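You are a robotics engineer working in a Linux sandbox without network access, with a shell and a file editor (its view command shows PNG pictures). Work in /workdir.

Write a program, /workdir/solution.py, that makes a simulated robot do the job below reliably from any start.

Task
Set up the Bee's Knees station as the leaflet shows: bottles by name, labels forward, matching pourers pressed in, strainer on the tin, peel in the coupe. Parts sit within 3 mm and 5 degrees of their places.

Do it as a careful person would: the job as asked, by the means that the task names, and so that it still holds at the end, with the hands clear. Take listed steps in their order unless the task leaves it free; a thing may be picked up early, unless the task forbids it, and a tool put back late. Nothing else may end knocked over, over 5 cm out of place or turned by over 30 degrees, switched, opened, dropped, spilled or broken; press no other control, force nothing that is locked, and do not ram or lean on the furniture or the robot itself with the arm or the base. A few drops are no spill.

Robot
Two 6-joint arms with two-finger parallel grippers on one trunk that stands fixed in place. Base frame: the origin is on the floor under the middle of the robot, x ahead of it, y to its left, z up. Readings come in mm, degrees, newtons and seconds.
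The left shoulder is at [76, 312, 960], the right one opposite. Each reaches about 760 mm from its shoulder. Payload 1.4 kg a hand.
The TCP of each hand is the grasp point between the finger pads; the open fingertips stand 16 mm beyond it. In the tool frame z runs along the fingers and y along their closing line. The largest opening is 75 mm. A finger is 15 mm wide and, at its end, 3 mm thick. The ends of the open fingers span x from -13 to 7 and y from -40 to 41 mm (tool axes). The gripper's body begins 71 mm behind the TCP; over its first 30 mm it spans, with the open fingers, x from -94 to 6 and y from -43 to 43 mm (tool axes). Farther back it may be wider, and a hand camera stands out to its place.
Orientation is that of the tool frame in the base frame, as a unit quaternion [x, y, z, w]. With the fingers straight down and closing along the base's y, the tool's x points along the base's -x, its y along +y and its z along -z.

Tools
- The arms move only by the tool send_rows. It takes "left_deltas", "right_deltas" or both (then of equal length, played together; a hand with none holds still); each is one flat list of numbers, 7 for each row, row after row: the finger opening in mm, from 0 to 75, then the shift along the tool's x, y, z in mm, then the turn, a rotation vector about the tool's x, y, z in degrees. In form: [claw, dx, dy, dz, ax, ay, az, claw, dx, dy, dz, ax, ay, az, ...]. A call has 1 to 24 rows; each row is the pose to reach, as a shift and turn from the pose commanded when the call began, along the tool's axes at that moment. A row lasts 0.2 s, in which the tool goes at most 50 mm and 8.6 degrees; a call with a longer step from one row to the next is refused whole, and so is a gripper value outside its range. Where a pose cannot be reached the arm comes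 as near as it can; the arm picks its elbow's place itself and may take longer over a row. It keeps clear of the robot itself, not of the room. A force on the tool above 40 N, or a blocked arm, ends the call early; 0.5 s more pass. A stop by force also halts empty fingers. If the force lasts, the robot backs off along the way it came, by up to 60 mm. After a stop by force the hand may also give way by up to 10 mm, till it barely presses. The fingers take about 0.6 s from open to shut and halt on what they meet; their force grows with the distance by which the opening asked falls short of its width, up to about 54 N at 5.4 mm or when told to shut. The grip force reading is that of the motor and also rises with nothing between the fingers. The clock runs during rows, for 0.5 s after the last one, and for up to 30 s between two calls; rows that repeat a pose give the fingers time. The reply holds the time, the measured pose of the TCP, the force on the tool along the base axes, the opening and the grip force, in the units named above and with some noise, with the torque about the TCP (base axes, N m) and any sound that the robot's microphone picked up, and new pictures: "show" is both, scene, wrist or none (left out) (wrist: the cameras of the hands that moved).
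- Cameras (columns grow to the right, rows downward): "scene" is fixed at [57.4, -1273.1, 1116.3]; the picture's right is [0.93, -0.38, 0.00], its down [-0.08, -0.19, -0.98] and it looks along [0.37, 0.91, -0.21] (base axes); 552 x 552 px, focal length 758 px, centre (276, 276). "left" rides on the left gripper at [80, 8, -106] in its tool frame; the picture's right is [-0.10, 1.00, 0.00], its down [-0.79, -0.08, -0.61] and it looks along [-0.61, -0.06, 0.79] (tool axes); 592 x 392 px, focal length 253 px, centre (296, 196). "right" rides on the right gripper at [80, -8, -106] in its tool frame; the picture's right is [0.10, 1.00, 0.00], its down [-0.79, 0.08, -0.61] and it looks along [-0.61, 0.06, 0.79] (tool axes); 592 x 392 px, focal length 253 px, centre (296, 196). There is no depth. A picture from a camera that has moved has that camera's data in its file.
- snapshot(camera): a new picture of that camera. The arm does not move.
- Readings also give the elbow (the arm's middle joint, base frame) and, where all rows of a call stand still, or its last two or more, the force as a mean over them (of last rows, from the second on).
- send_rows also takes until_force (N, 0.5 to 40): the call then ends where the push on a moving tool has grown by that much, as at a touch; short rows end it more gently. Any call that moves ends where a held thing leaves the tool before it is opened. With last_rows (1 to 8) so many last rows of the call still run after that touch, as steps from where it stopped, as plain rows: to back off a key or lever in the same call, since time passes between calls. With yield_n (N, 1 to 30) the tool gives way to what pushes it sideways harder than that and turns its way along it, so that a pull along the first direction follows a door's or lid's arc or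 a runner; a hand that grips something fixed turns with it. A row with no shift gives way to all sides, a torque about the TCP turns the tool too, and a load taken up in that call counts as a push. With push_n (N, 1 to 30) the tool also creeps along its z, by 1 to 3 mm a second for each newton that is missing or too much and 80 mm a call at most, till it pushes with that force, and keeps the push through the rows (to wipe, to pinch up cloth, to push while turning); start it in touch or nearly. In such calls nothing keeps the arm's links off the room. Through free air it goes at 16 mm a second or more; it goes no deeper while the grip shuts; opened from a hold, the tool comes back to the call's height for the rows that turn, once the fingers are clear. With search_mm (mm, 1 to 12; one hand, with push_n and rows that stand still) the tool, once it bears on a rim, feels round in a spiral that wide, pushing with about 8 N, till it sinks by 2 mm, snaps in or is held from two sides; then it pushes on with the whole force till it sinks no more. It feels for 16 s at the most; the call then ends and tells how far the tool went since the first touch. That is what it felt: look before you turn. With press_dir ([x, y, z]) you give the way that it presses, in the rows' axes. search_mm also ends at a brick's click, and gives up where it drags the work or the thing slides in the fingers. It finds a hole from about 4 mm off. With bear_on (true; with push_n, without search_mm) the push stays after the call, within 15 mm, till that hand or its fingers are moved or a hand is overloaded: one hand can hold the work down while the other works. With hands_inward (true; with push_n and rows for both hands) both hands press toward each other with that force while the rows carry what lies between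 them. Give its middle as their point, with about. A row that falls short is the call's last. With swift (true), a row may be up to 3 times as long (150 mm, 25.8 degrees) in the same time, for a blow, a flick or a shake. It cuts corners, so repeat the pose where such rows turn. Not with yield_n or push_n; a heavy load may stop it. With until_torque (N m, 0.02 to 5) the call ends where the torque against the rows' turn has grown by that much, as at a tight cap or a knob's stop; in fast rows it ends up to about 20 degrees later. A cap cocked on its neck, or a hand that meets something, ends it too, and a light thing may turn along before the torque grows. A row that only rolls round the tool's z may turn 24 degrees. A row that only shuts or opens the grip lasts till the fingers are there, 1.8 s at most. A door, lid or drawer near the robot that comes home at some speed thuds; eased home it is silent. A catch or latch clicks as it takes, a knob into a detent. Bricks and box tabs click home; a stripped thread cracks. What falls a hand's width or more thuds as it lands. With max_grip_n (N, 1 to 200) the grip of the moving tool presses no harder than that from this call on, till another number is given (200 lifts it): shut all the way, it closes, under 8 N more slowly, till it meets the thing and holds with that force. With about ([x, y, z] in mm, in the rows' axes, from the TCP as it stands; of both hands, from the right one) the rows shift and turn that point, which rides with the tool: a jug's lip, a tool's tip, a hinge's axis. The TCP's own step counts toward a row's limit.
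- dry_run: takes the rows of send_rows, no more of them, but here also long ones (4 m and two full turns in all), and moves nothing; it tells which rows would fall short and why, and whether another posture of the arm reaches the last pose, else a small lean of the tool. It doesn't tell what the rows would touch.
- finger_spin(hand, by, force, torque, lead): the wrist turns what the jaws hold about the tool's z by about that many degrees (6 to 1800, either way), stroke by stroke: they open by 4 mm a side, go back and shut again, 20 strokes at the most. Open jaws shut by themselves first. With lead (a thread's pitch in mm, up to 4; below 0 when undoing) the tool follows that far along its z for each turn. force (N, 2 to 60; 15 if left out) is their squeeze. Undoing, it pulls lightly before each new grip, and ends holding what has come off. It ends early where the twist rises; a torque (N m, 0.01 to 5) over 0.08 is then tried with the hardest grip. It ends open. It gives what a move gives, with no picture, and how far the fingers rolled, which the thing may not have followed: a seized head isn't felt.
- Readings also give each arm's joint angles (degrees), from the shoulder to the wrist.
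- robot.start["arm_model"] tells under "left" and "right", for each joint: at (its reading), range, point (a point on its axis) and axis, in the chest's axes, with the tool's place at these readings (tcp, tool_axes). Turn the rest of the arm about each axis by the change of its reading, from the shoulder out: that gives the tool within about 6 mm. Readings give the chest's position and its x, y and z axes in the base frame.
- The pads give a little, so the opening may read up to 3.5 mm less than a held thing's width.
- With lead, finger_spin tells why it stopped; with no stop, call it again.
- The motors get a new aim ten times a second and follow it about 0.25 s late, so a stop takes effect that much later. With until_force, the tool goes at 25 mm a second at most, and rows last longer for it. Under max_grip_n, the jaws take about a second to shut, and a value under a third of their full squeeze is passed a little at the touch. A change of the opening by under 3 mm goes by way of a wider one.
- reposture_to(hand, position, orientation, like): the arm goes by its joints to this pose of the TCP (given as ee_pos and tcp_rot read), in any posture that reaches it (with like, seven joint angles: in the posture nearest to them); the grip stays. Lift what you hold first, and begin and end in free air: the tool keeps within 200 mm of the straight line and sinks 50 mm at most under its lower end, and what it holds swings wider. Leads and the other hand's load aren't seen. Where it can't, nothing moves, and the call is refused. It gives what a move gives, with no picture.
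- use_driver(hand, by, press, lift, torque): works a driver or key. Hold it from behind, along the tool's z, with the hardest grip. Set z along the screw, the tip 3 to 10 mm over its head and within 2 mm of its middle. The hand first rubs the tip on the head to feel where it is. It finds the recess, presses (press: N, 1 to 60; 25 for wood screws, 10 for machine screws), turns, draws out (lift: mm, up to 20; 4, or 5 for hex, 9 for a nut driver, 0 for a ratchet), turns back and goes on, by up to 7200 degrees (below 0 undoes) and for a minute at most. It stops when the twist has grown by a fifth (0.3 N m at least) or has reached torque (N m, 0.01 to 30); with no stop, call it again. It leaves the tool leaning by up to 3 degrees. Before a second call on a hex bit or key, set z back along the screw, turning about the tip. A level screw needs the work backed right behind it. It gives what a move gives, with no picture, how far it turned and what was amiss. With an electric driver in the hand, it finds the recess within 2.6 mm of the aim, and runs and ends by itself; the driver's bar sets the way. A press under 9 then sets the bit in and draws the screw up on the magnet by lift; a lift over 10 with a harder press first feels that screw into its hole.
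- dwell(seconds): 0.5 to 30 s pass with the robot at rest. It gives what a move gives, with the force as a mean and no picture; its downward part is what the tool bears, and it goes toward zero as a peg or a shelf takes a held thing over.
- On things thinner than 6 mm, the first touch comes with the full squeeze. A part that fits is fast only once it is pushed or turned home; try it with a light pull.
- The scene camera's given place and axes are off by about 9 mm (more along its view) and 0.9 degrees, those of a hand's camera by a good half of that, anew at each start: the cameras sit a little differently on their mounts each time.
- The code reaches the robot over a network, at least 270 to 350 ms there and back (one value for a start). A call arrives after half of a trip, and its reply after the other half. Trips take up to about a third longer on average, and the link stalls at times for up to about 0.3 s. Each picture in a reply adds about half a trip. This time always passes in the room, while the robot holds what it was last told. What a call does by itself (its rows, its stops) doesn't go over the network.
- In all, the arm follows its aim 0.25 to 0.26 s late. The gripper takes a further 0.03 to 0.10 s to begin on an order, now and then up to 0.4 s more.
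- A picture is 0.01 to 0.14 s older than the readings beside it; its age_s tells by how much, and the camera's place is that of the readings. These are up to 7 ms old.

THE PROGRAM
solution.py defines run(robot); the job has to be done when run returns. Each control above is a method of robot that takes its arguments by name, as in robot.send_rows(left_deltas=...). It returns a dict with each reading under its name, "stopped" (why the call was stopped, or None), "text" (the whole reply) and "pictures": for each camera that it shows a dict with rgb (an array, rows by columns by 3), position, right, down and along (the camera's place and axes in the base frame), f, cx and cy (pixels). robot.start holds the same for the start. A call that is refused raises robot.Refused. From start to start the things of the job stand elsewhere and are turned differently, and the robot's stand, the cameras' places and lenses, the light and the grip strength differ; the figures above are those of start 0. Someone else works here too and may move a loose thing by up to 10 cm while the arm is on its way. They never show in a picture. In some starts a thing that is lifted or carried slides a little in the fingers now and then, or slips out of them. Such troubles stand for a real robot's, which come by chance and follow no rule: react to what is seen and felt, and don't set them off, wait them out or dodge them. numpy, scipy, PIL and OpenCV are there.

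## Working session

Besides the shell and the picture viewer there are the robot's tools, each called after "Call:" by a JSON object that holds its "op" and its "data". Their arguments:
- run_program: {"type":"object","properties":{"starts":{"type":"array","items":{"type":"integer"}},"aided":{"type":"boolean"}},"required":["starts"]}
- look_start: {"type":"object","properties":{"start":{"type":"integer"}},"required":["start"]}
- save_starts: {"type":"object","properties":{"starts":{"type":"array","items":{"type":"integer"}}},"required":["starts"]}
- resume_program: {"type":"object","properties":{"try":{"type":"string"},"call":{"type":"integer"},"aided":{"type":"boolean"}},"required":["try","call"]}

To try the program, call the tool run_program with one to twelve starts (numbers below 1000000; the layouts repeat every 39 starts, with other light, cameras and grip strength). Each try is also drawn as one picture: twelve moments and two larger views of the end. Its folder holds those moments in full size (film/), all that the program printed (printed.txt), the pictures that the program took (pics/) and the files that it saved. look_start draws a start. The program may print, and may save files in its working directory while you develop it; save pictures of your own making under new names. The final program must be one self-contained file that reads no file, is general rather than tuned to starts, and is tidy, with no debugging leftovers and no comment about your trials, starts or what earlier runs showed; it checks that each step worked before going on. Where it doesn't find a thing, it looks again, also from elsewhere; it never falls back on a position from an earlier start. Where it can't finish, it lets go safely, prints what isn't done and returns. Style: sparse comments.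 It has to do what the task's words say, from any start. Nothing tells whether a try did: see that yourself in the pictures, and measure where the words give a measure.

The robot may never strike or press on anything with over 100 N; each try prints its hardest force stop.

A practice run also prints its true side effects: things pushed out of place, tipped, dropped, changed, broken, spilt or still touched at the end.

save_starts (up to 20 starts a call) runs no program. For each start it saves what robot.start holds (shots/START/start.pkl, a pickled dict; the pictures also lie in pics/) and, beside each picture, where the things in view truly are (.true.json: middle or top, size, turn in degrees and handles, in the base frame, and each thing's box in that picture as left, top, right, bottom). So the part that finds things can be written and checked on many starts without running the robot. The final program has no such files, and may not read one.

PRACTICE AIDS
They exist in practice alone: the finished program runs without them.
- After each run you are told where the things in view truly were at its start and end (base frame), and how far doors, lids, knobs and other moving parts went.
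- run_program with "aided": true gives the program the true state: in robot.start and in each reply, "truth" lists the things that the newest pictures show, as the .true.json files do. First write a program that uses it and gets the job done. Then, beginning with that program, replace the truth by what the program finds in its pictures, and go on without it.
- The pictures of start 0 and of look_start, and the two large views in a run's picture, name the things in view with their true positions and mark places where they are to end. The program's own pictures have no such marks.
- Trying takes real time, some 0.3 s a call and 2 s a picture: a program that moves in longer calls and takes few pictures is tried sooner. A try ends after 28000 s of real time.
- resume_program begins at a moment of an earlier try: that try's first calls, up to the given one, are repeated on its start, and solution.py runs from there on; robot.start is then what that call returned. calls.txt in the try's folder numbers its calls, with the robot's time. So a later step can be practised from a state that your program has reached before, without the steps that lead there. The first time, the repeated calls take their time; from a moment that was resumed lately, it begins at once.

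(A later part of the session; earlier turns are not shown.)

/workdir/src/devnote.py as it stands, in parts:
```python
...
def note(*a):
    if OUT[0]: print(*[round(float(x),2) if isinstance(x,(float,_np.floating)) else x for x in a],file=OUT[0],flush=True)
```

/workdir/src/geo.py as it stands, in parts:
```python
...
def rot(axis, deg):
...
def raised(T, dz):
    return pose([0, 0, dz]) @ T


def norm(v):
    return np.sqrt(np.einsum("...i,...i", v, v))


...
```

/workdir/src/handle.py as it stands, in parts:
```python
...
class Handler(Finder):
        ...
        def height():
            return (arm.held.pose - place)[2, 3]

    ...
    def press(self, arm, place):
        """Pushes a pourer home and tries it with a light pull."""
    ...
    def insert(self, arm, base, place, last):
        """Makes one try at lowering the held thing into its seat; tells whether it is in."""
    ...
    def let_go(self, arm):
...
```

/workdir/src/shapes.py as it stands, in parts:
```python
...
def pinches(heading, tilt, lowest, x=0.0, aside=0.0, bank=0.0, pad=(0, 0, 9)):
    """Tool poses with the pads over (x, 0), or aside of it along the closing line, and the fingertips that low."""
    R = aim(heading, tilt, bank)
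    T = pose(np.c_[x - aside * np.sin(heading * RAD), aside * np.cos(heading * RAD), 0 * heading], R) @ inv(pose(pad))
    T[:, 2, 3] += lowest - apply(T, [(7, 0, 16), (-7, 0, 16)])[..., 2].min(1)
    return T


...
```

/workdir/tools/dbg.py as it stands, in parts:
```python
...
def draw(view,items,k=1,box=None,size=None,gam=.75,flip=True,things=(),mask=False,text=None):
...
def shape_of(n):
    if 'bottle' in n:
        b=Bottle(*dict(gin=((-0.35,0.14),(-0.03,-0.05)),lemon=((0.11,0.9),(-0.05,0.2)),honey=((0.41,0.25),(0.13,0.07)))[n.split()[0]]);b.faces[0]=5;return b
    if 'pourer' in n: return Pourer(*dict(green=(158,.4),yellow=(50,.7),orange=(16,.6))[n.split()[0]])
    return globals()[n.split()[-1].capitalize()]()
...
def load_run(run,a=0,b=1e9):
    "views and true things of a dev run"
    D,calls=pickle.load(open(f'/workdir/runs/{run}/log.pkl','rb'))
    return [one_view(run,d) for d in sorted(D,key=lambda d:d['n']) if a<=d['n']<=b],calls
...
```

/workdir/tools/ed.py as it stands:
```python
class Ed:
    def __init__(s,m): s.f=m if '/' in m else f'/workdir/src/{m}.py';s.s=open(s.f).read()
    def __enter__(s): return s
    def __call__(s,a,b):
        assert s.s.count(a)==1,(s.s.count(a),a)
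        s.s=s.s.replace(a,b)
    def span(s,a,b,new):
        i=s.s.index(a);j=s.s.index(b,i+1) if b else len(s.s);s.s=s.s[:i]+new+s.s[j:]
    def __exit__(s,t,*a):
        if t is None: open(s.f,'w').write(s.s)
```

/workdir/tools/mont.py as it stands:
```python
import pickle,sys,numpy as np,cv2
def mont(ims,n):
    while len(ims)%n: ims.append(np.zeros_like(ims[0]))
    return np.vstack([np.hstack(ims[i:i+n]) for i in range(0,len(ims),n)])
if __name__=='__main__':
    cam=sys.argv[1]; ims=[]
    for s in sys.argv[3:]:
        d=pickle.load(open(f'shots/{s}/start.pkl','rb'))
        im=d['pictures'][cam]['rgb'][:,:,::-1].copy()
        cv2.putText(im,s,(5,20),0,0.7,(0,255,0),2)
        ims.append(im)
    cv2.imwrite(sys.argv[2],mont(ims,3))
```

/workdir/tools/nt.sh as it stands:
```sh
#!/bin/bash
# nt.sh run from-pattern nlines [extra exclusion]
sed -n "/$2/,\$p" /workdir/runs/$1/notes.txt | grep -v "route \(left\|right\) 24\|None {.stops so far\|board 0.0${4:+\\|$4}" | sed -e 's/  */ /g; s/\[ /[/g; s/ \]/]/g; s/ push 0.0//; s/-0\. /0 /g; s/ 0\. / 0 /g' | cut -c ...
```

```bash
cd /workdir; python tools/ev.py 030; bash tools/nt.sh 030_start31 CHECKPOINT 70 'step\|look\|pin '
```

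```text
31: |orP@589 R90 R40 |ti@810 CRASH [('run', 2199), ('resume', 2194), ('after_resume', 2195), ('carry_on', 2105), ('bring', 2166)] SystemError('stop') FINAL st:- pe:- ti:- ji:- co:-
CHECKPOINT 589 orange pourer
 refit orange pourer 282.8 0.47 0.4 [-0.3 0.9 1. 9.1 1.8 5.1] far 1.01
 in place? orange pourer [-59.1 89.1 171.5 45.3 -32.7 96.3]
 plan orange pourer cost 8.8 1.43 7.36
MOVE orange pourer right [6.9 5.8 27.] 90.0 to [522.1 -107.6 901.] -160.47
 refit orange pourer 95.8 0.51 0.49 [2. 0.1 -0.5 0.5 -0.2 0.2] far 1.05
 refit orange pourer 86.0 0.47 0.37 [-0.4 0.7 0.1 0.3 0 0.2] far 1.02
 gripped 28.9 29.0
 refit orange pourer 69.4 0.39 0.36 [0.4 0.2 0.7 0 0 0.3] far 1.0
 refit honey bottle 131.2 0.3 0.27 [-0.1 0.1 0.2 0.1 0 0.] far 1.0
 refit orange pourer 287.9 0.4 0.38 [-1.3 -3.4 -1.5 -2. 0.1 0.1] far 0.99
 down 1.83
 refit orange pourer 249.2 0.63 0.59 [0.8 -0.1 -0.5 -0.1 -0.7 1.2] far 1.0
 refit orange pourer 249.4 0.65 0.6 [-0.2 0 0. 0 0.2 -0.2] far 1.0
 in place? orange pourer [-1.9 0.6 -1.2 0 0 69.2]
 plan orange pourer cost 1.42 0.69 0.73
MOVE orange pourer right [5. -2.9 36.8] 140.0 to [522. -107.5 901.2] -90.47
 refit orange pourer 87.0 0.54 0.49 [0.4 -0.7 0.5 -0.1 -0.1 0.3] far 1.01
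 refit orange pourer 86.2 0.45 0.39 [0.3 0.2 -0.6 0.1 0 0.1] far 0.99
 gripped 29.3 29.0
 refit orange pourer 66.0 0.58 0.37 [0.2 0.4 0.3 0.1 0 -0.1] far 1.05
 refit honey bottle 311.8 0.51 0.43 [-1.5 -1. 0 -0.1 -0.1 -0.2] far 1.0
 refit orange pourer 228.3 0.5 0.4 [0.7 -0.6 0.1 -0.5 -0.7 -0.2] far 0.99
 down 1.61
 pressed 3.0 1.56 
 pressed 6.0 0.55 
 pressed 8.0 0.21 
 pressed 10.0 -0.8 
 pressed 12.0 -1.04 
 pulled 4.34
 refit honey bottle 266.2 0.42 0.35 [-0.6 0.2 0.3 -0.1 0.2 -0.2] far 1.0
 refit orange pourer 230.0 0.45 0.34 [-0.5 0 -0.2 0.1 0 -0.] far 1.03
 down 0.89
 pressed 3.0 1.29 
 pressed 6.0 0.5 
 pressed 8.0 -0.17 
 pressed 10.0 -1.08 
 pressed 12.0 -1.23 
 pulled 4.52
 refit honey bottle 327.8 0.48 0.4 [0.2 0.1 0 0 0. -0.5] far 1.01
 refit orange pourer 232.2 0.46 0.41 [0. -1.8 0.2 -1.3 0.3 0.1] far 1.0
 down 1.39
 pressed 3.0 1.28 
 pressed 6.0 0.42 
 pressed 8.0 0.01 
 pressed 10.0 -0.76 
 pressed 12.0 -1.13 
 pulled 3.22
 refit orange pourer 270.6 0.64 0.6 [-0.5 1.6 -1.1 -0.4 0.4 0.3] far 1.0
 refit orange pourer 270.6 0.64 0.6 [0.1 -0.1 0 -0.1 -0.1 0.3] far 1.01
 in place? orange pourer [-1.2 -0.2 -1.3 0 0. -1.]
CHECKPOINT 810 tin
CRASH [('run', 2199), ('resume', 2194), ('after_resume', 2195), ('carry_on', 2105), ('bring', 2166)] SystemError('stop')
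END 810
```

```bash
cd /workdir && cat > tools/snap.py <<'E'
import sys,glob;sys.path.insert(0,'/workdir/tools')
from dbg import *
for run in sorted(sum((glob.glob(f'/workdir/runs/{a}*') for a in sys.argv[1:]),[])):
    D,calls=pickle.load(open(run+'/log.pkl','rb'));tr={};L={}
    for n,k,kw,r in calls:
        now={t['name']:t for t in r.get('truth') or []};tr.update(now)
        for c,b in zip(('green','yellow','orange'),('gin','lemon','honey')):
            p,b=now.get(c+' pourer'),tr.get(b+' service bottle')
            if p and b and k=='send_rows':
                h='left' if 'left_deltas' in kw else 'right'
                d=np.array(p['centre'])-b['centre']+rot('z',p['yaw'])@(1,0,0)
                if norm(d[:2])<6 and d[2]<112.5 and 20<r[h+'_grip_width']<35:
                    L.setdefault(c,[]).append('%s(%.0f,%.0f,%.0f t%d f%.0f)'%('SNAP' if r.get('heard') else '',*(d.round()+0.-(0,0,109)),p['tilt'],r[h+'_wrist_force'][2]))
    for c,l in L.items():
        i=next((i for i,s in enumerate(l) if 'SNAP' in s),None)
        print(run.split('start')[-1],c[:2],*(l if i is None else l[max(0,i-3):i+1]+['..',l[-1]]))
E
python tools/snap.py 030 029_start30 029_start22 029_start10 029_start14 029_start5
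```

```text
10 gr (0,0,1 t2 f2) (0,0,1 t1 f5) (0,0,1 t1 f1) SNAP(-1,0,0 t1 f6) .. (0,0,0 t0 f0)
10 ye SNAP(0,3,-1 t1 f4) .. (0,-1,0 t0 f0)
10 or (1,0,1 t1 f1) (1,0,1 t1 f2) (1,0,1 t1 f3) SNAP(1,-1,0 t1 f3) .. (0,0,0 t0 f0)
14 gr (0,0,1 t1 f-0) (1,-1,1 t1 f2) SNAP(0,0,0 t1 f2) .. (1,0,0 t0 f-1)
14 ye (1,1,1 t2 f0) (1,1,1 t1 f3) (1,1,1 t2 f2) SNAP(2,0,0 t1 f-0) .. (0,0,0 t0 f-1)
14 or (0,0,2 t1 f0) (1,0,1 t1 f2) (1,0,1 t1 f3) SNAP(1,0,0 t1 f1) .. (0,0,0 t0 f-1)
22 gr (0,0,1 t1 f2) (0,0,1 t1 f2) (0,-1,1 t0 f0) SNAP(-1,0,0 t0 f6) .. (0,0,0 t0 f-2)
22 ye (-1,0,1 t2 f3) (-1,0,1 t2 f1) (-1,0,1 t1 f3) SNAP(-1,0,0 t1 f4) .. (-1,0,0 t0 f-2)
30 gr (0,0,3 t0 f-1) (1,0,1 t0 f3) SNAP(0,0,0 t0 f1) .. (0,0,0 t0 f0)
30 ye (1,0,1 t1 f1) (1,0,0 t1 f3) (1,-1,1 t1 f-0) (1,0,1 t1 f2) (2,0,0 t1 f3) (1,0,0 t1 f1) (1,-1,0 t1 f4) (1,-1,0 t1 f8) (1,-1,0 t1 f13) (1,-1,0 t1 f13) (1,0,2 t1 f-2) (1,-1,2 t1 f0)
5 gr (1,-1,1 t1 f1) (1,-1,1 t1 f2) (1,-1,1 t1 f3) SNAP(0,0,0 t1 f4) .. (0,0,0 t0 f-1)
5 ye (0,0,1 t1 f-1) (0,0,1 t1 f2) (1,0,1 t1 f3) SNAP(1,0,0 t0 f-1) .. (0,0,0 t0 f-1)
5 or (0,-1,2 t2 f-0) (1,-1,1 t2 f2) SNAP(1,-2,0 t1 f0) .. (0,0,0 t0 f-1)
31 gr (0,0,0 t0 f0) (0,0,0 t0 f1) (0,0,0 t0 f-0) (0,0,0 t0 f-1) (0,0,0 t0 f-1) (0,0,0 t0 f0) (0,0,0 t0 f1) (0,0,0 t0 f3) (0,0,0 t0 f1) (0,0,0 t0 f1) (0,0,0 t0 f0) (0,0,0 t0 f0) (0,0,0 t0 f0) (0,0,0 t0 f2) (1,0,0 t0 f2) (1,0,0 t0 f2) (1,0,0 t0 f-4) (1,0,0 t0 f1) (1,0,0 t0 f-1) (1,0,0 t0 f-0) (1,0,0 t0 f1) (1,0,0 t0 f-1) (1,0,0 t0 f-1) (1,0,0 t0 f-1) (1,0,0 t0 f-1) (1,0,0 t0 f1) (1,0,0 t0 f1) (1,0,0 t0 f1) (1,0,0 t0 f0) (1,0,0 t0 f1) (1,0,0 t0 f-1) (1,0,0 t0 f0) (1,0,0 t0 f1) (1,0,0 t0 f1) (1,0,0 t0 f1) (1,0,0 t0 f2) (1,0,0 t0 f2) (1,0,0 t0 f3) (1,0,0 t0 f0) (1,0,0 t0 f3) (1,0,0 t0 f3) (1,0,0 t0 f5) (1,0,0 t0 f3) (1,0,0 t0 f7) (1,0,0 t0 f10) (1,0,0 t0 f9) (1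,0,0 t0 f15) (1,0,0 t0 f-1) (1,0,0 t0 f-1) (1,0,0 t0 f-1) (1,0,0 t0 f-1) (1,0,0 t0 f-1) (1,0,0 t0 f-1) (1,0,0 t0 f-3) (1,0,0 t0 f1) (1,0,0 t0 f-1) (1,0,0 t0 f-2) (1,0,0 t0 f1) (1,0,0 t0 f0) (1,0,0 t0 f0) (1,0,0 t0 f0) (1,0,0 t0 f2) (1,0,0 t0 f0) (1,0,0 t0 f0) (1,0,0 t0 f0) (1,0,0 t0 f2) (1,0,0 t0 f3) (1,0,0 t0 f2) (1,0,0 t0 f3) (1,0,0 t0 f3) (1,0,0 t0 f6) (0,0,0 t0 f8) (0,0,0 t0 f11) (0,0,0 t0 f13) (0,0,0 t0 f0) (0,0,0 t0 f0) (0,0,0 t0 f3) (0,0,0 t0 f-2) (0,0,0 t0 f1) (0,0,0 t0 f-0) (0,0,0 t0 f0) (0,0,0 t0 f-0) (0,0,0 t0 f3) (0,0,0 t0 f-1) (0,0,0 t0 f1) (0,0,0 t0 f-2) (0,0,0 t0 f2) (0,0,0 t0 f0) (0,0,0 t0 f0) (0,0,0 t0 f0) (0,0,0 t0 f1) (0,0,0 t0 f3) (0,0,0 t0 f0) (0,0,0 t0 f3) (0,0,0 t0 f2) (0,0,0 t0 f2) (0,0,0 t0 f9) (0,0,0 t0 f10) (0,0,0 t0 f12) (0,0,0 t0 f-2) (0,0,0 t0 f2)
31 ye (0,0,0 t0 f0) (0,0,0 t0 f1) (0,0,0 t0 f-0) (0,0,0 t0 f-1) (0,0,0 t0 f-1) (0,0,0 t0 f0) (0,0,0 t0 f1) (0,0,0 t0 f3) (0,0,0 t0 f1) (0,0,0 t0 f1) (0,0,0 t0 f0) (0,0,0 t0 f0) (0,0,0 t0 f0) (0,0,0 t0 f2) (0,0,0 t0 f2) (0,0,0 t0 f2) (0,0,0 t0 f-4) (0,0,0 t0 f1) (0,0,0 t0 f-1) (0,0,0 t0 f-0) (0,0,0 t0 f1) (0,0,0 t0 f-1) (0,0,0 t0 f-1) (0,0,0 t0 f-1) (0,0,0 t0 f-1) (0,0,0 t0 f1) (0,0,0 t0 f1) (0,0,0 t0 f1) (0,0,0 t0 f0) (0,0,0 t0 f1) (0,0,0 t0 f-1) (0,0,0 t0 f0) (0,0,0 t0 f1) (0,0,0 t0 f1) (0,0,0 t0 f1) (0,0,0 t0 f2) (0,0,0 t0 f2) (0,0,0 t0 f3) (0,0,0 t0 f0) (0,0,0 t0 f3) (0,0,0 t0 f3) (0,0,0 t0 f5) (0,0,0 t0 f3) (0,0,0 t0 f7) (0,0,0 t0 f10) (0,0,0 t0 f9) (0,0,0 t0 f15) (0,0,0 t0 f-1) (0,0,0 t0 f-1) (0,0,0 t0 f-1) (0,0,0 t0 f-1) (0,0,0 t0 f-1) (0,0,0 t0 f-1) (0,0,0 t0 f-3) (0,0,0 t0 f1) (0,0,0 t0 f-1) (0,0,0 t0 f-2) (0,0,0 t0 f1) (0,0,0 t0 f0) (0,0,0 t0 f0) (0,0,0 t0 f0) (0,0,0 t0 f2) (0,0,0 t0 f0) (0,0,0 t0 f0) (0,0,0 t0 f0) (0,0,0 t0 f2) (0,0,0 t0 f3) (0,0,0 t0 f2) (0,0,0 t0 f3) (0,0,0 t0 f3) (0,0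,0 t0 f6) (0,0,0 t0 f8) (0,0,0 t0 f11) (0,0,0 t0 f13) (0,-1,0 t0 f0) (0,-1,0 t0 f0) (0,-1,0 t0 f3) (0,-1,0 t0 f-2) (0,-1,0 t0 f1) (0,-1,0 t0 f-0) (0,-1,0 t0 f0) (0,-1,0 t0 f-0) (0,-1,0 t0 f3) (0,-1,0 t0 f-1) (0,-1,0 t0 f1) (0,-1,0 t0 f-2) (0,-1,0 t0 f2) (0,-1,0 t0 f0) (0,-1,0 t0 f0) (0,-1,0 t0 f0) (0,-1,0 t0 f1) (0,-1,0 t0 f3) (0,-1,0 t0 f0) (0,-1,0 t0 f3) (0,-1,0 t0 f2) (0,-1,0 t0 f2) (0,-1,0 t0 f9) (0,-1,0 t0 f10) (1,-1,0 t0 f12) (1,-1,0 t0 f-2) (1,-1,0 t0 f2)
31 or (1,0,1 t2 f-1) (1,0,1 t2 f-0) (0,0,1 t0 f1) (-1,1,1 t0 f-1) (-1,-1,2 t1 f1) (0,-1,2 t1 f2) (0,-1,2 t1 f2) (0,-1,2 t1 f3) (0,-1,2 t1 f0) (0,-1,2 t1 f3) (0,-1,2 t1 f3) (0,-1,2 t1 f5) (0,-1,2 t1 f3) (0,-1,2 t1 f7) (1,-1,2 t1 f10) (1,-1,2 t1 f9) (1,-1,2 t1 f15) (1,0,3 t1 f-1) (0,0,2 t0 f0) (0,0,2 t0 f0) (0,0,2 t0 f2) (0,0,2 t1 f3) (0,0,2 t1 f2) (0,0,2 t1 f3) (0,0,2 t1 f3) (0,0,2 t1 f6) (1,0,2 t0 f8) (0,0,2 t1 f11) (0,0,2 t1 f13) (-1,-1,3 t2 f0) (-1,-1,2 t2 f0) (0,-1,2 t2 f1) (0,-1,2 t2 f3) (0,-1,2 t2 f0) (0,-1,2 t2 f3) (0,-1,2 t2 f2) (0,-1,2 t1 f2) (0,-1,2 t1 f9) (0,0,2 t2 f10) (0,0,2 t2 f12) (0,0,3 t2 f-2) (-1,-1,2 t2 f2)
```

```bash
cd /workdir && grep -n "look" runs/030_start31/notes.txt | sed -n '12,28p' | awk '{print $1,$3}' | tr '\n' ' '; sed -n '/MOVE yellow/,/pulled/p' runs/029_start30/notes.txt | grep look | awk '{print $1,$3}' | tr '\n' ' '
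```

```text
61:659 right 63:663 right 70:666 right 74:670 right 83:679 right 88:686 left 90:690 left 92:693 left 93:695 right 131:721 left 133:725 left 135:729 left 136:731 right 178:761 left 180:765 left 182:769 left 183:771 right 511 right 515 right 523 right 531 left 537 left 541 left 543 right 
```

```bash
cd /workdir && cat > /tmp/b.py <<'E'
import sys;sys.path.insert(0,'/workdir/tools')
from dbg import *
ims=[]
for run,name,ns in (('030_start31','orange pourer',(721,725,729,731)),('029_start30','yellow pourer',(531,537,541,543))):
    V,_=load_run(run,ns[0],ns[-1])
    for v in V:
        s=shape_of(name);T=v.est[name];s.bounds=((-16,-16,10),(16,16,40))
        ims.append(draw(v,[(s,T)],box='auto',size=400,text=str(v.n),gam=.6))
cv2.imwrite('v/a.png',mont(ims,4))
E
python /tmp/b.py
```

```text
(no output)
```

View /workdir/v/a.png

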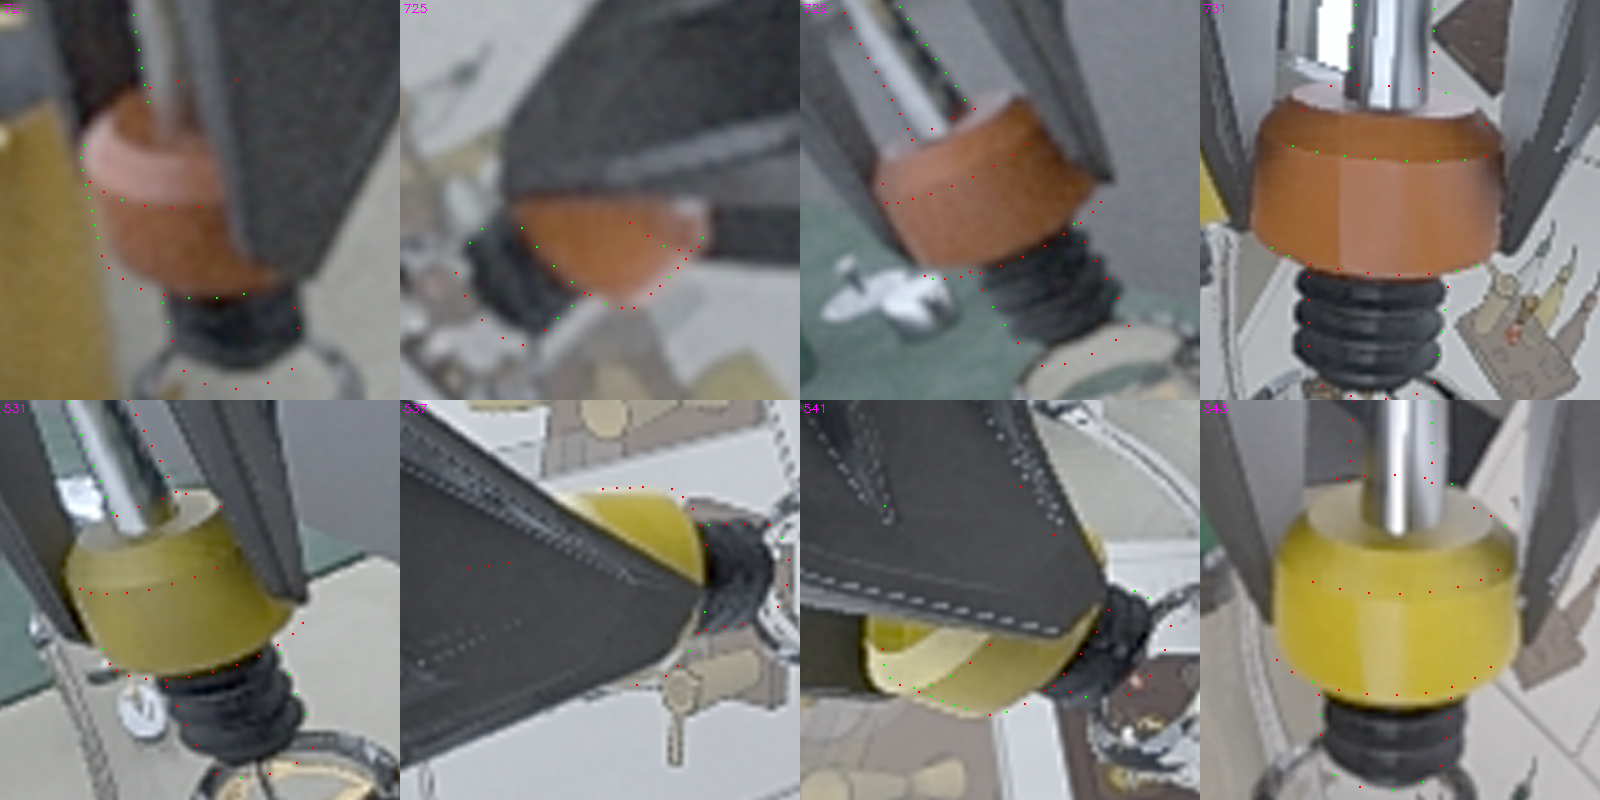

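```bash
cd /workdir && cat > /tmp/e.py <<'E'
import sys;sys.path.insert(0,'/workdir/tools')
from ed import Ed
with Ed('shapes') as e:
    e('[(7, 0, 16), (-7, 0, 16)]','[(8.5, 0, 16.5), (-6.5, 0, 16.5)]')
    e('pinches(heading, tilt, self.PLUG + 2), np.abs','pinches(heading, tilt, lowest, pad=(1, 0, 9)), np.abs')
    e('pinches(heading, tilt, self.PLUG + 2, pad=tip)','pinches(heading, tilt, lowest, pad=tip)')
    e('(0, 0, 12)\n','(1, 0, 12)\n')
    e('''        collar, cost, tip =''','''        lowest = self.PLUG + np.interp(np.abs(tilt), (50, 90), (4, 1.5))
        collar, cost, tip =''')
    e('pinches(heading, tilt, 3.5, x)','pinches(heading, tilt, 3.0, x)')
    e('pinches(heading, tilt, 3.0), 24','pinches(heading, tilt, 2.5), 24')
    e('pinches(heading + 90, tilt, 3.5)','pinches(heading + 90, tilt, 3.0)')
with Ed('body') as e:
    e('''(14.5, 1.5, (5.5, 0, -5.5)), (9, 2, (5, -2, -10)), (1, 2.5, (5, -6, -16)), (-9, 3.5, (4, -10, -24)),''','''(15, 1.5, (7, 1, -5)), (9, 2, (6.5, -2, -10)), (1, 2.5, (6, -6, -16)), (-9, 3.5, (5, -10, -24)),''')
with Ed('handle') as e:
    e.span('''            arm.move_held(place, np.zeros(6), -2.0)''','    def insert','''            arm.move_held(place, np.zeros(6), -2.5)
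            note(" pulled", (arm.held.pose - place)[2, 3])
            if (arm.held.pose - place)[2, 3] > 5.5:
                arm.sounds = ""

''')
    e('''        with contextlib.suppress(Trouble):
            for push in (3.0, 6.0, 8.0, 10.0, 12.0):
                if push < 9 or "snap" not in arm.sounds:
                    arm.move_held(raised(place, (arm.held.pose - place)[2, 3]), self.SIDEWAYS, push)
                    note(" pressed", push, (arm.held.pose - place)[2, 3], arm.sounds)
        if arm.held:
            arm.lag = np.zeros(6)
            arm.move_held(place, np.zeros(6), -2.5)
            note(" pulled", (arm.held.pose - place)[2, 3])
            if (arm.held.pose - place)[2, 3] > 5.5:
                arm.sounds = ""
''','''        for push in (3.0, 5.0, 7.0, 9.0, 11.0):
            if push < 6 or "snap" not in arm.sounds:
                arm.move_held(raised(place, arm.height_over(place)), self.SIDEWAYS, push)
                note(" pressed", push, arm.height_over(place), arm.sounds)
        arm.lag = np.zeros(6)
        arm.move_held(place, np.zeros(6), -2.5)
        note(" pulled", arm.height_over(place))
        if arm.height_over(place) > 5.5:
            arm.sounds = ""
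''')
    e('''        def height():
            return (arm.held.pose - place)[2, 3]

''','')
    e.s=e.s.replace('height()','arm.height_over(place)')
    e('''        return not (neck and last) or self.press(arm, place)
''','''        if neck and last:
            self.press(arm, place)
        return True
''')
    e('''        arm.sounds = ""
        neck''','''        neck''')
    e('''        arm.near = shape
        if base is None:''','''        arm.near, arm.sounds = shape, ""
        if base is None:''')
    e('''                note(" again:", trouble)
''','''                note(" again:", trouble)
                if "snap" in arm.sounds:
                    break
''')
    e('''does not go into its place")
        self.let_go(arm)
''','''does not go into its place")
        try:
            self.let_go(arm)
        finally:
            thing.fast = "snap" in arm.sounds
''')
with Ed('arm') as e:
    e('''    def move_held(''','''    def height_over(self, place):
        return (self.held.pose - place)[2, 3]

    def move_held(''')
E
python /tmp/e.py; cat tools/build.py; python tools/build.py dev
```

```text
# build.py final | build.py dev [extra.py ...]
import sys,re,os
mods=[m for m in 'geo shapes vision body arm scene watch find handle station'.split() if os.path.exists(f'/workdir/src/{m}.py')]
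final=sys.argv[1]=='final';out=[]
for m in mods:
    s=open(f'/workdir/src/{m}.py').read()
    s=re.sub(r'^from (%s) import \*\n'%'|'.join(mods),'',s,flags=re.M)
    if final: s=re.sub(r'^(from devnote import \*| *note\(.*)\n','',s,flags=re.M)
    out.append(s.strip('\n'))
s='\n\n\n'.join(out)+'\n'
if not final:
    s='import os,sys;os.environ["OPENBLAS_NUM_THREADS"]="1";sys.path.insert(0,"/workdir/src")\n'+s.replace('def run(robot)','def main(robot)')+open('/workdir/src/dev.py').read()
    for f in sys.argv[2:]: s+='\n'+open(f).read()
open('/workdir/solution.py','w').write(s);compile(s,'solution.py','exec');print(len(s.split('\n')),'lines')
2210 lines
```

Call:
{"op": "run_program", "data": {"starts": [10,14,15,19,21,22,26,30,31,25], "aided": true}}

```text
start 10: the program ran to its end; ended at 2155 s after 1199 calls; force stops 0; side effects: none; picture: runs/031_start10/film.png
truly, at the start (base frame, mm): station board middle [385.0, -43.0, 752.0], turned -92.0 degrees; gin service bottle middle [519.0, 215.0, 825.0], turned -83.0 degrees; lemon service bottle middle [500.0, 383.0, 825.0], turned 98.0 degrees; honey service bottle middle [431.0, 195.0, 825.0], turned -67.0 degrees; gold shaking tin middle [514.0, -346.0, 800.0], turned 11.0 degrees; gold strainer middle [362.0, -361.0, 746.0], turned -177.0 degrees; gold jigger middle [469.0, 304.0, 786.0], turned 167.0 degrees; service coupe middle [334.0, 338.0, 799.0], turned -106.0 degrees; lemon peel curl middle [323.0, -465.0, 752.0], turned -54.0 degrees; green pourer middle [400.0, -259.0, 788.0], turned -90.0 degrees; yellow pourer middle [288.0, -250.0, 782.0], turned 153.0 degrees; orange pourer middle [539.0, -246.0, 770.0], turned -49.0 degrees; peel dish middle [324.0, -464.0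, 744.0], turned -74.0 degrees; pourer holder middle [400.0, -260.0, 752.0], turned -90.0 degrees; cobbler cap middle [330.0, -780.0, 752.0], turned -90.0 degrees; station leaflet middle [634.0, -50.0, 873.0], turned -90.0 degrees
truly, at the end (base frame, mm): station board middle [385.0, -43.0, 752.0], turned -92.0 degrees; gin service bottle middle [446.0, 48.0, 834.0], turned -92.0 degrees; lemon service bottle middle [440.0, -46.0, 834.0], turned -92.0 degrees; honey service bottle middle [437.0, -140.0, 834.0], turned -92.0 degrees; gold shaking tin middle [339.0, 55.0, 809.0], turned 68.0 degrees; gold strainer middle [341.0, 93.0, 865.0], turned 87.0 degrees; gold jigger middle [336.0, -42.0, 795.0], turned 84.0 degrees; service coupe middle [331.0, -136.0, 808.0], turned 94.0 degrees; lemon peel curl middle [332.0, -135.0, 829.0], turned 87.0 degrees; green pourer middle [446.0, 49.0, 943.0], turned -91.0 degrees; yellow pourer middle [440.0, -45.0, 943.0], turned -98.0 degrees; orange pourer middle [437.0, -139.0, 943.0], turned -91.0 degrees; sugar lump middle [330.0, 593.0, 752.0], turned -75.0 degrees; peel dish middle [324.0, -464.0, 744.0], turned -74.0 degrees; sugar lump middle [330.0, 627.0, 752.0], turned -105.0 degrees; sugar dish middle [330.0, 610.0, 744.0], turned -90.0 degrees
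Not in place: yellow pourer.
real 1375 cpu 92 calls 1199 pics 203

start 14: the program ran to its end; ended at 1305 s after 745 calls; force stops 0; side effects: bk pourer honey is still touched; picture: runs/031_start14/film.png
truly, at the start (base frame, mm): station board middle [384.0, -70.0, 752.0], turned -90.0 degrees; gin service bottle middle [516.0, 215.0, 825.0], turned 81.0 degrees; lemon service bottle middle [661.0, 268.0, 825.0], turned 56.0 degrees; honey service bottle middle [429.0, 203.0, 825.0], turned -61.0 degrees; gold shaking tin middle [634.0, -379.0, 800.0], turned -75.0 degrees; gold strainer middle [382.0, -354.0, 746.0], turned 177.0 degrees; gold jigger middle [331.0, 150.0, 786.0], turned 162.0 degrees; service coupe middle [373.0, 341.0, 799.0], turned 173.0 degrees; lemon peel curl middle [391.0, -509.0, 752.0], turned -81.0 degrees; green pourer middle [400.0, -259.0, 788.0], turned -90.0 degrees; yellow pourer middle [283.0, -272.0, 782.0], turned -178.0 degrees; orange pourer middle [543.0, -297.0, 782.0], turned 36.0 degrees; peel dish middle [392.0, -508.0, 744.0], turned -101.0 degrees; pourer holder middle [400.0, -260.0, 752.0], turned -90.0 degrees; cobbler cap middle [330.0, -780.0, 752.0], turned -90.0 degrees; station leaflet middle [617.0, -49.0, 873.0], turned -91.0 degrees
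truly, at the end (base frame, mm): station board middle [384.0, -70.0, 752.0], turned -90.0 degrees; gin service bottle middle [440.0, 25.0, 834.0], turned -92.0 degrees; lemon service bottle middle [441.0, -71.0, 834.0], turned -92.0 degrees; honey service bottle middle [440.0, -165.0, 834.0], turned -90.0 degrees; gold shaking tin middle [634.0, -379.0, 800.0], turned -75.0 degrees; gold strainer middle [382.0, -354.0, 746.0], turned 177.0 degrees; gold jigger middle [331.0, 150.0, 786.0], turned 162.0 degrees; service coupe middle [373.0, 341.0, 799.0], turned 173.0 degrees; lemon peel curl middle [391.0, -509.0, 752.0], turned -81.0 degrees; green pourer middle [440.0, 25.0, 943.0], turned -91.0 degrees; yellow pourer middle [441.0, -70.0, 943.0], turned -90.0 degrees; orange pourer middle [468.0, -264.0, 815.0], turned 30.0 degrees; pourer holder middle [400.0, -260.0, 752.0], turned -90.0 degrees; station leaflet middle [617.0, -49.0, 873.0], turned -91.0 degrees; peel dish middle [392.0, -508.0, 744.0], turned -101.0 degrees
solution.py:753: RuntimeWarning: invalid value encountered in sqrt
  sigma = np.sqrt(((self.J @ (cov + self.cov)) * self.J).sum(1))
^^^^^^^^^^^^^^^^^^^^^^^^^^^^^^^^^^^^^^^^^
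ValueError: cannot convert float NaN to integer

real 854 cpu 58 calls 745 pics 131

start 15: the program ran to its end; ended at 2641 s after 1423 calls; force stops 0; side effects: none; picture: runs/031_start15/film.png
truly, at the start (base frame, mm): station board middle [490.0, 2.0, 752.0], turned -102.0 degrees; gin service bottle middle [627.0, 290.0, 825.0], turned -108.0 degrees; lemon service bottle middle [519.0, 390.0, 825.0], turned 178.0 degrees; honey service bottle middle [545.0, 266.0, 825.0], turned 73.0 degrees; gold shaking tin middle [704.0, -324.0, 800.0], turned 175.0 degrees; gold strainer middle [477.0, -315.0, 746.0], turned -180.0 degrees; gold jigger middle [430.0, 242.0, 786.0], turned 55.0 degrees; service coupe middle [392.0, 372.0, 799.0], turned -67.0 degrees; lemon peel curl middle [449.0, -423.0, 752.0], turned -41.0 degrees; green pourer middle [519.0, -223.0, 788.0], turned -89.0 degrees; yellow pourer middle [449.0, -224.0, 788.0], turned -89.0 degrees; orange pourer middle [645.0, -324.0, 756.0], turned 20.0 degrees; peel dish middle [450.0, -421.0, 744.0], turned -61.0 degrees; cobbler cap middle [430.0, -730.0, 752.0], turned -90.0 degrees; pourer holder middle [519.0, -224.0, 752.0], turned -89.0 degrees; station leaflet middle [734.0, 0.0, 873.0], turned -90.0 degrees
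truly, at the end (base frame, mm): station board middle [490.0, 2.0, 752.0], turned -102.0 degrees; gin service bottle middle [566.0, 82.0, 834.0], turned -101.0 degrees; lemon service bottle middle [545.0, -9.0, 834.0], turned -102.0 degrees; honey service bottle middle [525.0, -102.0, 834.0], turned -102.0 degrees; gold shaking tin middle [462.0, 107.0, 809.0], turned -144.0 degrees; gold strainer middle [471.0, 145.0, 865.0], turned 78.0 degrees; gold jigger middle [440.0, 13.0, 795.0], turned 112.0 degrees; service coupe middle [421.0, -81.0, 808.0], turned 165.0 degrees; green pourer middle [566.0, 83.0, 943.0], turned -106.0 degrees; yellow pourer middle [545.0, -8.0, 943.0], turned -102.0 degrees; orange pourer middle [525.0, -101.0, 943.0], turned -101.0 degrees; sugar lump middle [430.0, 643.0, 752.0], turned -75.0 degrees; peel dish middle [450.0, -421.0, 744.0], turned -61.0 degrees; sugar lump middle [430.0, 677.0, 752.0], turned -105.0 degrees; sugar dish middle [430.0, 660.0, 744.0], turned -90.0 degrees
The station is set up.
real 1551 cpu 113 calls 1423 pics 258

start 19: the program ran to its end; ended at 2307 s after 1245 calls; force stops 0; side effects: none; picture: runs/031_start19/film.png
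truly, at the start (base frame, mm): station board middle [458.0, 17.0, 752.0], turned -91.0 degrees; gin service bottle middle [591.0, 279.0, 825.0], turned -9.0 degrees; lemon service bottle middle [582.0, 377.0, 825.0], turned -44.0 degrees; honey service bottle middle [466.0, 267.0, 825.0], turned -90.0 degrees; gold shaking tin middle [646.0, -331.0, 800.0], turned 131.0 degrees; gold strainer middle [395.0, -311.0, 746.0], turned 0.0 degrees; gold jigger middle [368.0, 223.0, 786.0], turned 35.0 degrees; service coupe middle [391.0, 384.0, 799.0], turned -107.0 degrees; green pourer middle [450.0, -209.0, 788.0], turned -90.0 degrees; yellow pourer middle [334.0, -196.0, 782.0], turned 13.0 degrees; orange pourer middle [583.0, -232.0, 754.0], turned 54.0 degrees; pourer holder middle [450.0, -210.0, 752.0], turned -90.0 degrees; station leaflet middle [684.0, 0.0, 873.0], turned -90.0 degrees; peel dish middle [382.0, -449.0, 744.0], turned -107.0 degrees
truly, at the end (base frame, mm): station board middle [458.0, 17.0, 752.0], turned -91.0 degrees; gin service bottle middle [518.0, 111.0, 834.0], turned -91.0 degrees; lemon service bottle middle [515.0, 16.0, 834.0], turned -93.0 degrees; honey service bottle middle [512.0, -79.0, 834.0], turned -91.0 degrees; gold shaking tin middle [411.0, 114.0, 809.0], turned 177.0 degrees; gold strainer middle [412.0, 153.0, 865.0], turned 88.0 degrees; gold jigger middle [409.0, 18.0, 795.0], turned 83.0 degrees; service coupe middle [407.0, -77.0, 808.0], turned 131.0 degrees; lemon peel curl middle [408.0, -77.0, 829.0], turned 89.0 degrees; green pourer middle [518.0, 112.0, 943.0], turned -92.0 degrees; yellow pourer middle [515.0, 17.0, 943.0], turned -99.0 degrees; orange pourer middle [512.0, -78.0, 943.0], turned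 -90.0 degrees; peel dish middle [382.0, -449.0, 744.0], turned -107.0 degrees; cobbler cap middle [380.0, -730.0, 752.0], turned -90.0 degrees
Not in place: yellow pourer.
real 1391 cpu 107 calls 1245 pics 213

start 21: the program ran to its end; ended at 2129 s after 1204 calls; force stops 0; side effects: none; picture: runs/031_start21/film.png
truly, at the start (base frame, mm): station board middle [447.0, -49.0, 752.0], turned -88.0 degrees; gin service bottle middle [670.0, 179.0, 825.0], turned 42.0 degrees; lemon service bottle middle [565.0, 304.0, 825.0], turned 70.0 degrees; honey service bottle middle [483.0, 155.0, 825.0], turned 169.0 degrees; gold shaking tin middle [586.0, -403.0, 800.0], turned -112.0 degrees; gold strainer middle [411.0, -412.0, 746.0], turned 179.0 degrees; gold jigger middle [408.0, 180.0, 786.0], turned -82.0 degrees; service coupe middle [456.0, 288.0, 799.0], turned -13.0 degrees; lemon peel curl middle [472.0, -554.0, 752.0], turned -41.0 degrees; green pourer middle [450.0, -309.0, 788.0], turned -90.0 degrees; yellow pourer middle [321.0, -305.0, 782.0], turned -48.0 degrees; orange pourer middle [520.0, -309.0, 788.0], turned -90.0 degrees; sugar lump middle [380.0, 543.0, 752.0], turned -75.0 degrees; sugar dish middle [380.0, 560.0, 744.0], turned -90.0 degrees; sugar lump middle [380.0, 577.0, 752.0], turned -105.0 degrees; pourer holder middle [450.0, -310.0, 752.0], turned -90.0 degrees
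truly, at the end (base frame, mm): station board middle [447.0, -49.0, 752.0], turned -88.0 degrees; gin service bottle middle [500.0, 48.0, 834.0], turned -87.0 degrees; lemon service bottle middle [502.0, -48.0, 834.0], turned -88.0 degrees; honey service bottle middle [505.0, -143.0, 834.0], turned -89.0 degrees; gold shaking tin middle [392.0, 44.0, 809.0], turned -73.0 degrees; gold strainer middle [391.0, 82.0, 865.0], turned 92.0 degrees; gold jigger middle [397.0, -51.0, 795.0], turned 139.0 degrees; service coupe middle [401.0, -146.0, 808.0], turned -118.0 degrees; lemon peel curl middle [402.0, -146.0, 829.0], turned 95.0 degrees; green pourer middle [500.0, 49.0, 943.0], turned -87.0 degrees; yellow pourer middle [502.0, -47.0, 943.0], turned -87.0 degrees; orange pourer middle [505.0, -142.0, 943.0], turned -89.0 degrees; sugar lump middle [380.0, 543.0, 752.0], turned -75.0 degrees; sugar lump middle [380.0, 577.0, 752.0], turned -105.0 degrees; sugar dish middle [380.0, 560.0, 744.0], turned -90.0 degrees; fountain finial middle [460.0, 640.0, 756.0], turned -90.0 degrees
The station is set up.
real 1356 cpu 85 calls 1204 pics 205

start 22: the program ran to its end; ended at 2453 s after 1341 calls; force stops 0; side effects: none; picture: runs/031_start22/film.png
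truly, at the start (base frame, mm): station board middle [402.0, -52.0, 752.0], turned -95.0 degrees; gin service bottle middle [531.0, 271.0, 825.0], turned 117.0 degrees; lemon service bottle middle [540.0, 361.0, 825.0], turned 74.0 degrees; honey service bottle middle [444.0, 182.0, 825.0], turned 18.0 degrees; gold shaking tin middle [581.0, -361.0, 800.0], turned -53.0 degrees; gold strainer middle [434.0, -356.0, 746.0], turned -173.0 degrees; gold jigger middle [289.0, 199.0, 786.0], turned 164.0 degrees; service coupe middle [386.0, 335.0, 799.0], turned -73.0 degrees; lemon peel curl middle [297.0, -375.0, 752.0], turned -73.0 degrees; green pourer middle [400.0, -259.0, 788.0], turned -90.0 degrees; yellow pourer middle [271.0, -251.0, 782.0], turned -141.0 degrees; orange pourer middle [544.0, -268.0, 755.0], turned 89.0 degrees; pourer holder middle [400.0, -260.0, 752.0], turned -90.0 degrees; sugar lump middle [330.0, 593.0, 752.0], turned -75.0 degrees; sugar dish middle [330.0, 610.0, 744.0], turned -90.0 degrees; sugar lump middle [330.0, 627.0, 752.0], turned -105.0 degrees
truly, at the end (base frame, mm): station board middle [402.0, -51.0, 752.0], turned -95.0 degrees; gin service bottle middle [466.0, 37.0, 834.0], turned -96.0 degrees; lemon service bottle middle [457.0, -56.0, 834.0], turned -96.0 degrees; honey service bottle middle [450.0, -151.0, 834.0], turned -95.0 degrees; gold shaking tin middle [362.0, 47.0, 809.0], turned -41.0 degrees; gold strainer middle [366.0, 84.0, 865.0], turned 85.0 degrees; gold jigger middle [352.0, -47.0, 795.0], turned -172.0 degrees; service coupe middle [342.0, -140.0, 808.0], turned 168.0 degrees; lemon peel curl middle [341.0, -141.0, 829.0], turned 84.0 degrees; green pourer middle [466.0, 38.0, 943.0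], turned -95.0 degrees; yellow pourer middle [457.0, -55.0, 943.0], turned -96.0 degrees; orange pourer middle [450.0, -150.0, 943.0], turned -93.0 degrees; sugar lump middle [330.0, 593.0, 752.0], turned -75.0 degrees; peel dish middle [299.0, -374.0, 744.0], turned -93.0 degrees; sugar lump middle [330.0, 627.0, 752.0], turned -105.0 degrees; sugar dish middle [330.0, 610.0, 744.0], turned -90.0 degrees
The station is set up.
real 1537 cpu 117 calls 1341 pics 230

start 26: the program ran to its end; ended at 2313 s after 1258 calls; force stops 0; side effects: none; picture: runs/031_start26/film.png
truly, at the start (base frame, mm): station board middle [380.0, -47.0, 752.0], turned -86.0 degrees; gin service bottle middle [545.0, 206.0, 825.0], turned -97.0 degrees; lemon service bottle middle [453.0, 325.0, 825.0], turned 2.0 degrees; honey service bottle middle [388.0, 176.0, 825.0], turned -96.0 degrees; gold shaking tin middle [637.0, -445.0, 800.0], turned -13.0 degrees; gold strainer middle [377.0, -365.0, 746.0], turned -180.0 degrees; gold jigger middle [372.0, 252.0, 786.0], turned -82.0 degrees; service coupe middle [335.0, 392.0, 799.0], turned 110.0 degrees; lemon peel curl middle [391.0, -464.0, 752.0], turned -62.0 degrees; green pourer middle [400.0, -259.0, 788.0], turned -90.0 degrees; yellow pourer middle [283.0, -266.0, 782.0], turned 23.0 degrees; orange pourer middle [481.0, -373.0, 754.0], turned 2.0 degrees; pourer holder middle [400.0, -260.0, 752.0], turned -90.0 degrees; station leaflet middle [614.0, -49.0, 873.0], turned -90.0 degrees; peel dish middle [393.0, -463.0, 744.0], turned -82.0 degrees
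truly, at the end (base frame, mm): station board middle [380.0, -47.0, 752.0], turned -86.0 degrees; gin service bottle middle [428.0, 52.0, 834.0], turned -86.0 degrees; lemon service bottle middle [435.0, -42.0, 834.0], turned -86.0 degrees; honey service bottle middle [443.0, -138.0, 834.0], turned -85.0 degrees; gold shaking tin middle [324.0, 46.0, 809.0], turned 92.0 degrees; gold strainer middle [321.0, 83.0, 865.0], turned 94.0 degrees; gold jigger middle [330.0, -52.0, 795.0], turned -97.0 degrees; service coupe middle [336.0, -145.0, 808.0], turned -54.0 degrees; lemon peel curl middle [334.0, -142.0, 828.0], turned 93.0 degrees; green pourer middle [428.0, 53.0, 943.0], turned -87.0 degrees; yellow pourer middle [435.0, -42.0, 943.0], turned -86.0 degrees; orange pourer middle [442.0, -138.0, 943.0], turned -21.0 degrees; peel dish middle [393.0, -463.0, 744.0], turned -82.0 degrees
Not in place: orange pourer.
real 1381 cpu 106 calls 1258 pics 216

start 30: the program ran to its end; ended at 1809 s after 965 calls; force stops 0; side effects: none; picture: runs/031_start30/film.png
truly, at the start (base frame, mm): station board middle [420.0, -54.0, 752.0], turned -90.0 degrees; gin service bottle middle [626.0, 221.0, 825.0], turned 120.0 degrees; lemon service bottle middle [512.0, 278.0, 825.0], turned 178.0 degrees; honey service bottle middle [413.0, 196.0, 825.0], turned -73.0 degrees; gold shaking tin middle [576.0, -437.0, 800.0], turned -63.0 degrees; gold strainer middle [392.0, -355.0, 746.0], turned -175.0 degrees; gold jigger middle [301.0, 157.0, 786.0], turned -12.0 degrees; service coupe middle [364.0, 359.0, 799.0], turned -61.0 degrees; lemon peel curl middle [405.0, -510.0, 752.0], turned -68.0 degrees; green pourer middle [398.0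, -255.0, 788.0], turned -88.0 degrees; yellow pourer middle [259.0, -194.0, 782.0], turned -44.0 degrees; orange pourer middle [526.0, -252.0, 755.0], turned 169.0 degrees; peel dish middle [407.0, -509.0, 744.0], turned -88.0 degrees; pourer holder middle [398.0, -256.0, 752.0], turned -88.0 degrees; cobbler cap middle [330.0, -780.0, 752.0], turned -90.0 degrees; station leaflet middle [634.0, -50.0, 873.0], turned -90.0 degrees
truly, at the end (base frame, mm): station board middle [420.0, -54.0, 752.0], turned -90.0 degrees; gin service bottle middle [477.0, 40.0, 834.0], turned -90.0 degrees; lemon service bottle middle [475.0, -54.0, 834.0], turned -90.0 degrees; honey service bottle middle [475.0, -149.0, 834.0], turned -90.0 degrees; gold shaking tin middle [507.0, -461.0, 800.0], turned -45.0 degrees; gold strainer middle [364.0, -409.0, 746.0], turned -130.0 degrees; gold jigger middle [301.0, 157.0, 786.0], turned -12.0 degrees; service coupe middle [364.0, 359.0, 799.0], turned -61.0 degrees; lemon peel curl middle [405.0, -510.0, 752.0], turned -68.0 degrees; green pourer middle [477.0, 41.0, 943.0], turned -89.0 degrees; yellow pourer middle [475.0, -53.0, 943.0], turned -88.0 degrees; orange pourer middle [525.0, -251.0, 755.0], turned 169.0 degrees; peel dish middle [407.0, -509.0, 744.0], turned -88.0 degrees
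Stopped: no grasp takes the orange pourer to its place.
Not in place: orange pourer, tin, strainer, jigger, coupe, peel.
real 1099 cpu 114 calls 965 pics 178

start 31: the program ran to its end; ended at 2345 s after 1249 calls; force stops 0; side effects: none; picture: runs/031_start31/film.png
truly, at the start (base frame, mm): station board middle [457.0, -8.0, 752.0], turned -91.0 degrees; gin service bottle middle [583.0, 282.0, 825.0], turned -102.0 degrees; lemon service bottle middle [590.0, 398.0, 825.0], turned -41.0 degrees; honey service bottle middle [487.0, 240.0, 825.0], turned -61.0 degrees; gold shaking tin middle [661.0, -289.0, 800.0], turned 7.0 degrees; gold strainer middle [443.0, -306.0, 746.0], turned 178.0 degrees; gold jigger middle [357.0, 231.0, 786.0], turned -111.0 degrees; service coupe middle [465.0, 396.0, 799.0], turned -46.0 degrees; lemon peel curl middle [499.0, -433.0, 752.0], turned -57.0 degrees; green pourer middle [434.0, -211.0, 788.0], turned -89.0 degrees; yellow pourer middle [364.0, -212.0, 788.0], turned -89.0 degrees; orange pourer middle [572.0, -191.0, 772.0], turned 163.0 degrees; sugar lump middle [380.0, 643.0, 752.0], turned -75.0 degrees; sugar dish middle [380.0, 660.0, 744.0], turned -90.0 degrees; sugar lump middle [380.0, 677.0, 752.0], turned -105.0 degrees; pourer holder middle [434.0, -212.0, 752.0], turned -89.0 degrees
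truly, at the end (base frame, mm): station board middle [457.0, -8.0, 752.0], turned -91.0 degrees; gin service bottle middle [515.0, 86.0, 834.0], turned -90.0 degrees; lemon service bottle middle [514.0, -9.0, 834.0], turned -90.0 degrees; honey service bottle middle [512.0, -103.0, 834.0], turned -91.0 degrees; gold shaking tin middle [409.0, 87.0, 809.0], turned 34.0 degrees; gold strainer middle [410.0, 126.0, 865.0], turned 90.0 degrees; gold jigger middle [406.0, -7.0, 795.0], turned -152.0 degrees; service coupe middle [406.0, -102.0, 808.0], turned -133.0 degrees; lemon peel curl middle [407.0, -102.0, 829.0], turned 87.0 degrees; green pourer middle [515.0, 87.0, 943.0], turned -91.0 degrees; yellow pourer middle [514.0, -8.0, 943.0], turned -90.0 degrees; orange pourer middle [512.0, -103.0, 943.0], turned -90.0 degrees; sugar lump middle [380.0, 643.0, 752.0], turned -75.0 degrees; sugar lump middle [380.0, 677.0, 752.0], turned -105.0 degrees; sugar dish middle [380.0, 660.0, 744.0], turned -90.0 degrees; cobbler cap middle [380.0, -730.0, 752.0], turned -90.0 degrees
The station is set up.
real 1388 cpu 103 calls 1249 pics 227

start 25: the program ran to its end; ended at 4193 s after 2157 calls; force stops 0; side effects: none; picture: runs/031_start25/film.png
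truly, at the start (base frame, mm): station board middle [458.0, -3.0, 752.0], turned -91.0 degrees; gin service bottle middle [607.0, 283.0, 825.0], turned -81.0 degrees; lemon service bottle middle [513.0, 367.0, 825.0], turned -84.0 degrees; honey service bottle middle [529.0, 275.0, 825.0], turned -16.0 degrees; gold shaking tin middle [644.0, -293.0, 800.0], turned 34.0 degrees; gold strainer middle [416.0, -303.0, 746.0], turned -178.0 degrees; gold jigger middle [366.0, 194.0, 786.0], turned 108.0 degrees; service coupe middle [412.0, 308.0, 799.0], turned -101.0 degrees; lemon peel curl middle [417.0, -420.0, 752.0], turned -87.0 degrees; green pourer middle [450.0, -209.0, 788.0], turned -90.0 degrees; yellow pourer middle [334.0, -220.0, 782.0], turned 1.0 degrees; orange pourer middle [538.0, -301.0, 782.0], turned 87.0 degrees; peel dish middle [419.0, -420.0, 744.0], turned -107.0 degrees; pourer holder middle [450.0, -210.0, 752.0], turned -90.0 degrees; cobbler cap middle [380.0, -730.0, 752.0], turned -90.0 degrees; station leaflet middle [684.0, 0.0, 873.0], turned -90.0 degrees
truly, at the end (base frame, mm): station board middle [458.0, -3.0, 752.0], turned -91.0 degrees; gin service bottle middle [515.0, 92.0, 834.0], turned -91.0 degrees; lemon service bottle middle [514.0, -3.0, 834.0], turned -92.0 degrees; honey service bottle middle [512.0, -99.0, 834.0], turned -91.0 degrees; gold shaking tin middle [445.0, 128.0, 796.0], turned 137.0 degrees; gold strainer middle [506.0, -429.0, 746.0], turned -94.0 degrees; gold jigger middle [366.0, 194.0, 786.0], turned 108.0 degrees; service coupe middle [412.0, 308.0, 799.0], turned -101.0 degrees; lemon peel curl middle [417.0, -420.0, 752.0], turned -87.0 degrees; green pourer middle [515.0, 93.0,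 943.0], turned -92.0 degrees; yellow pourer middle [514.0, -2.0, 943.0], turned -107.0 degrees; peel dish middle [419.0, -420.0, 744.0], turned -107.0 degrees; cobbler cap middle [380.0, -730.0, 752.0], turned -90.0 degrees
Stopped: the tin is not to be found.
Not in place: yellow pourer, strainer, jigger, coupe, peel.
real 2239 cpu 165 calls 2157 pics 471
```

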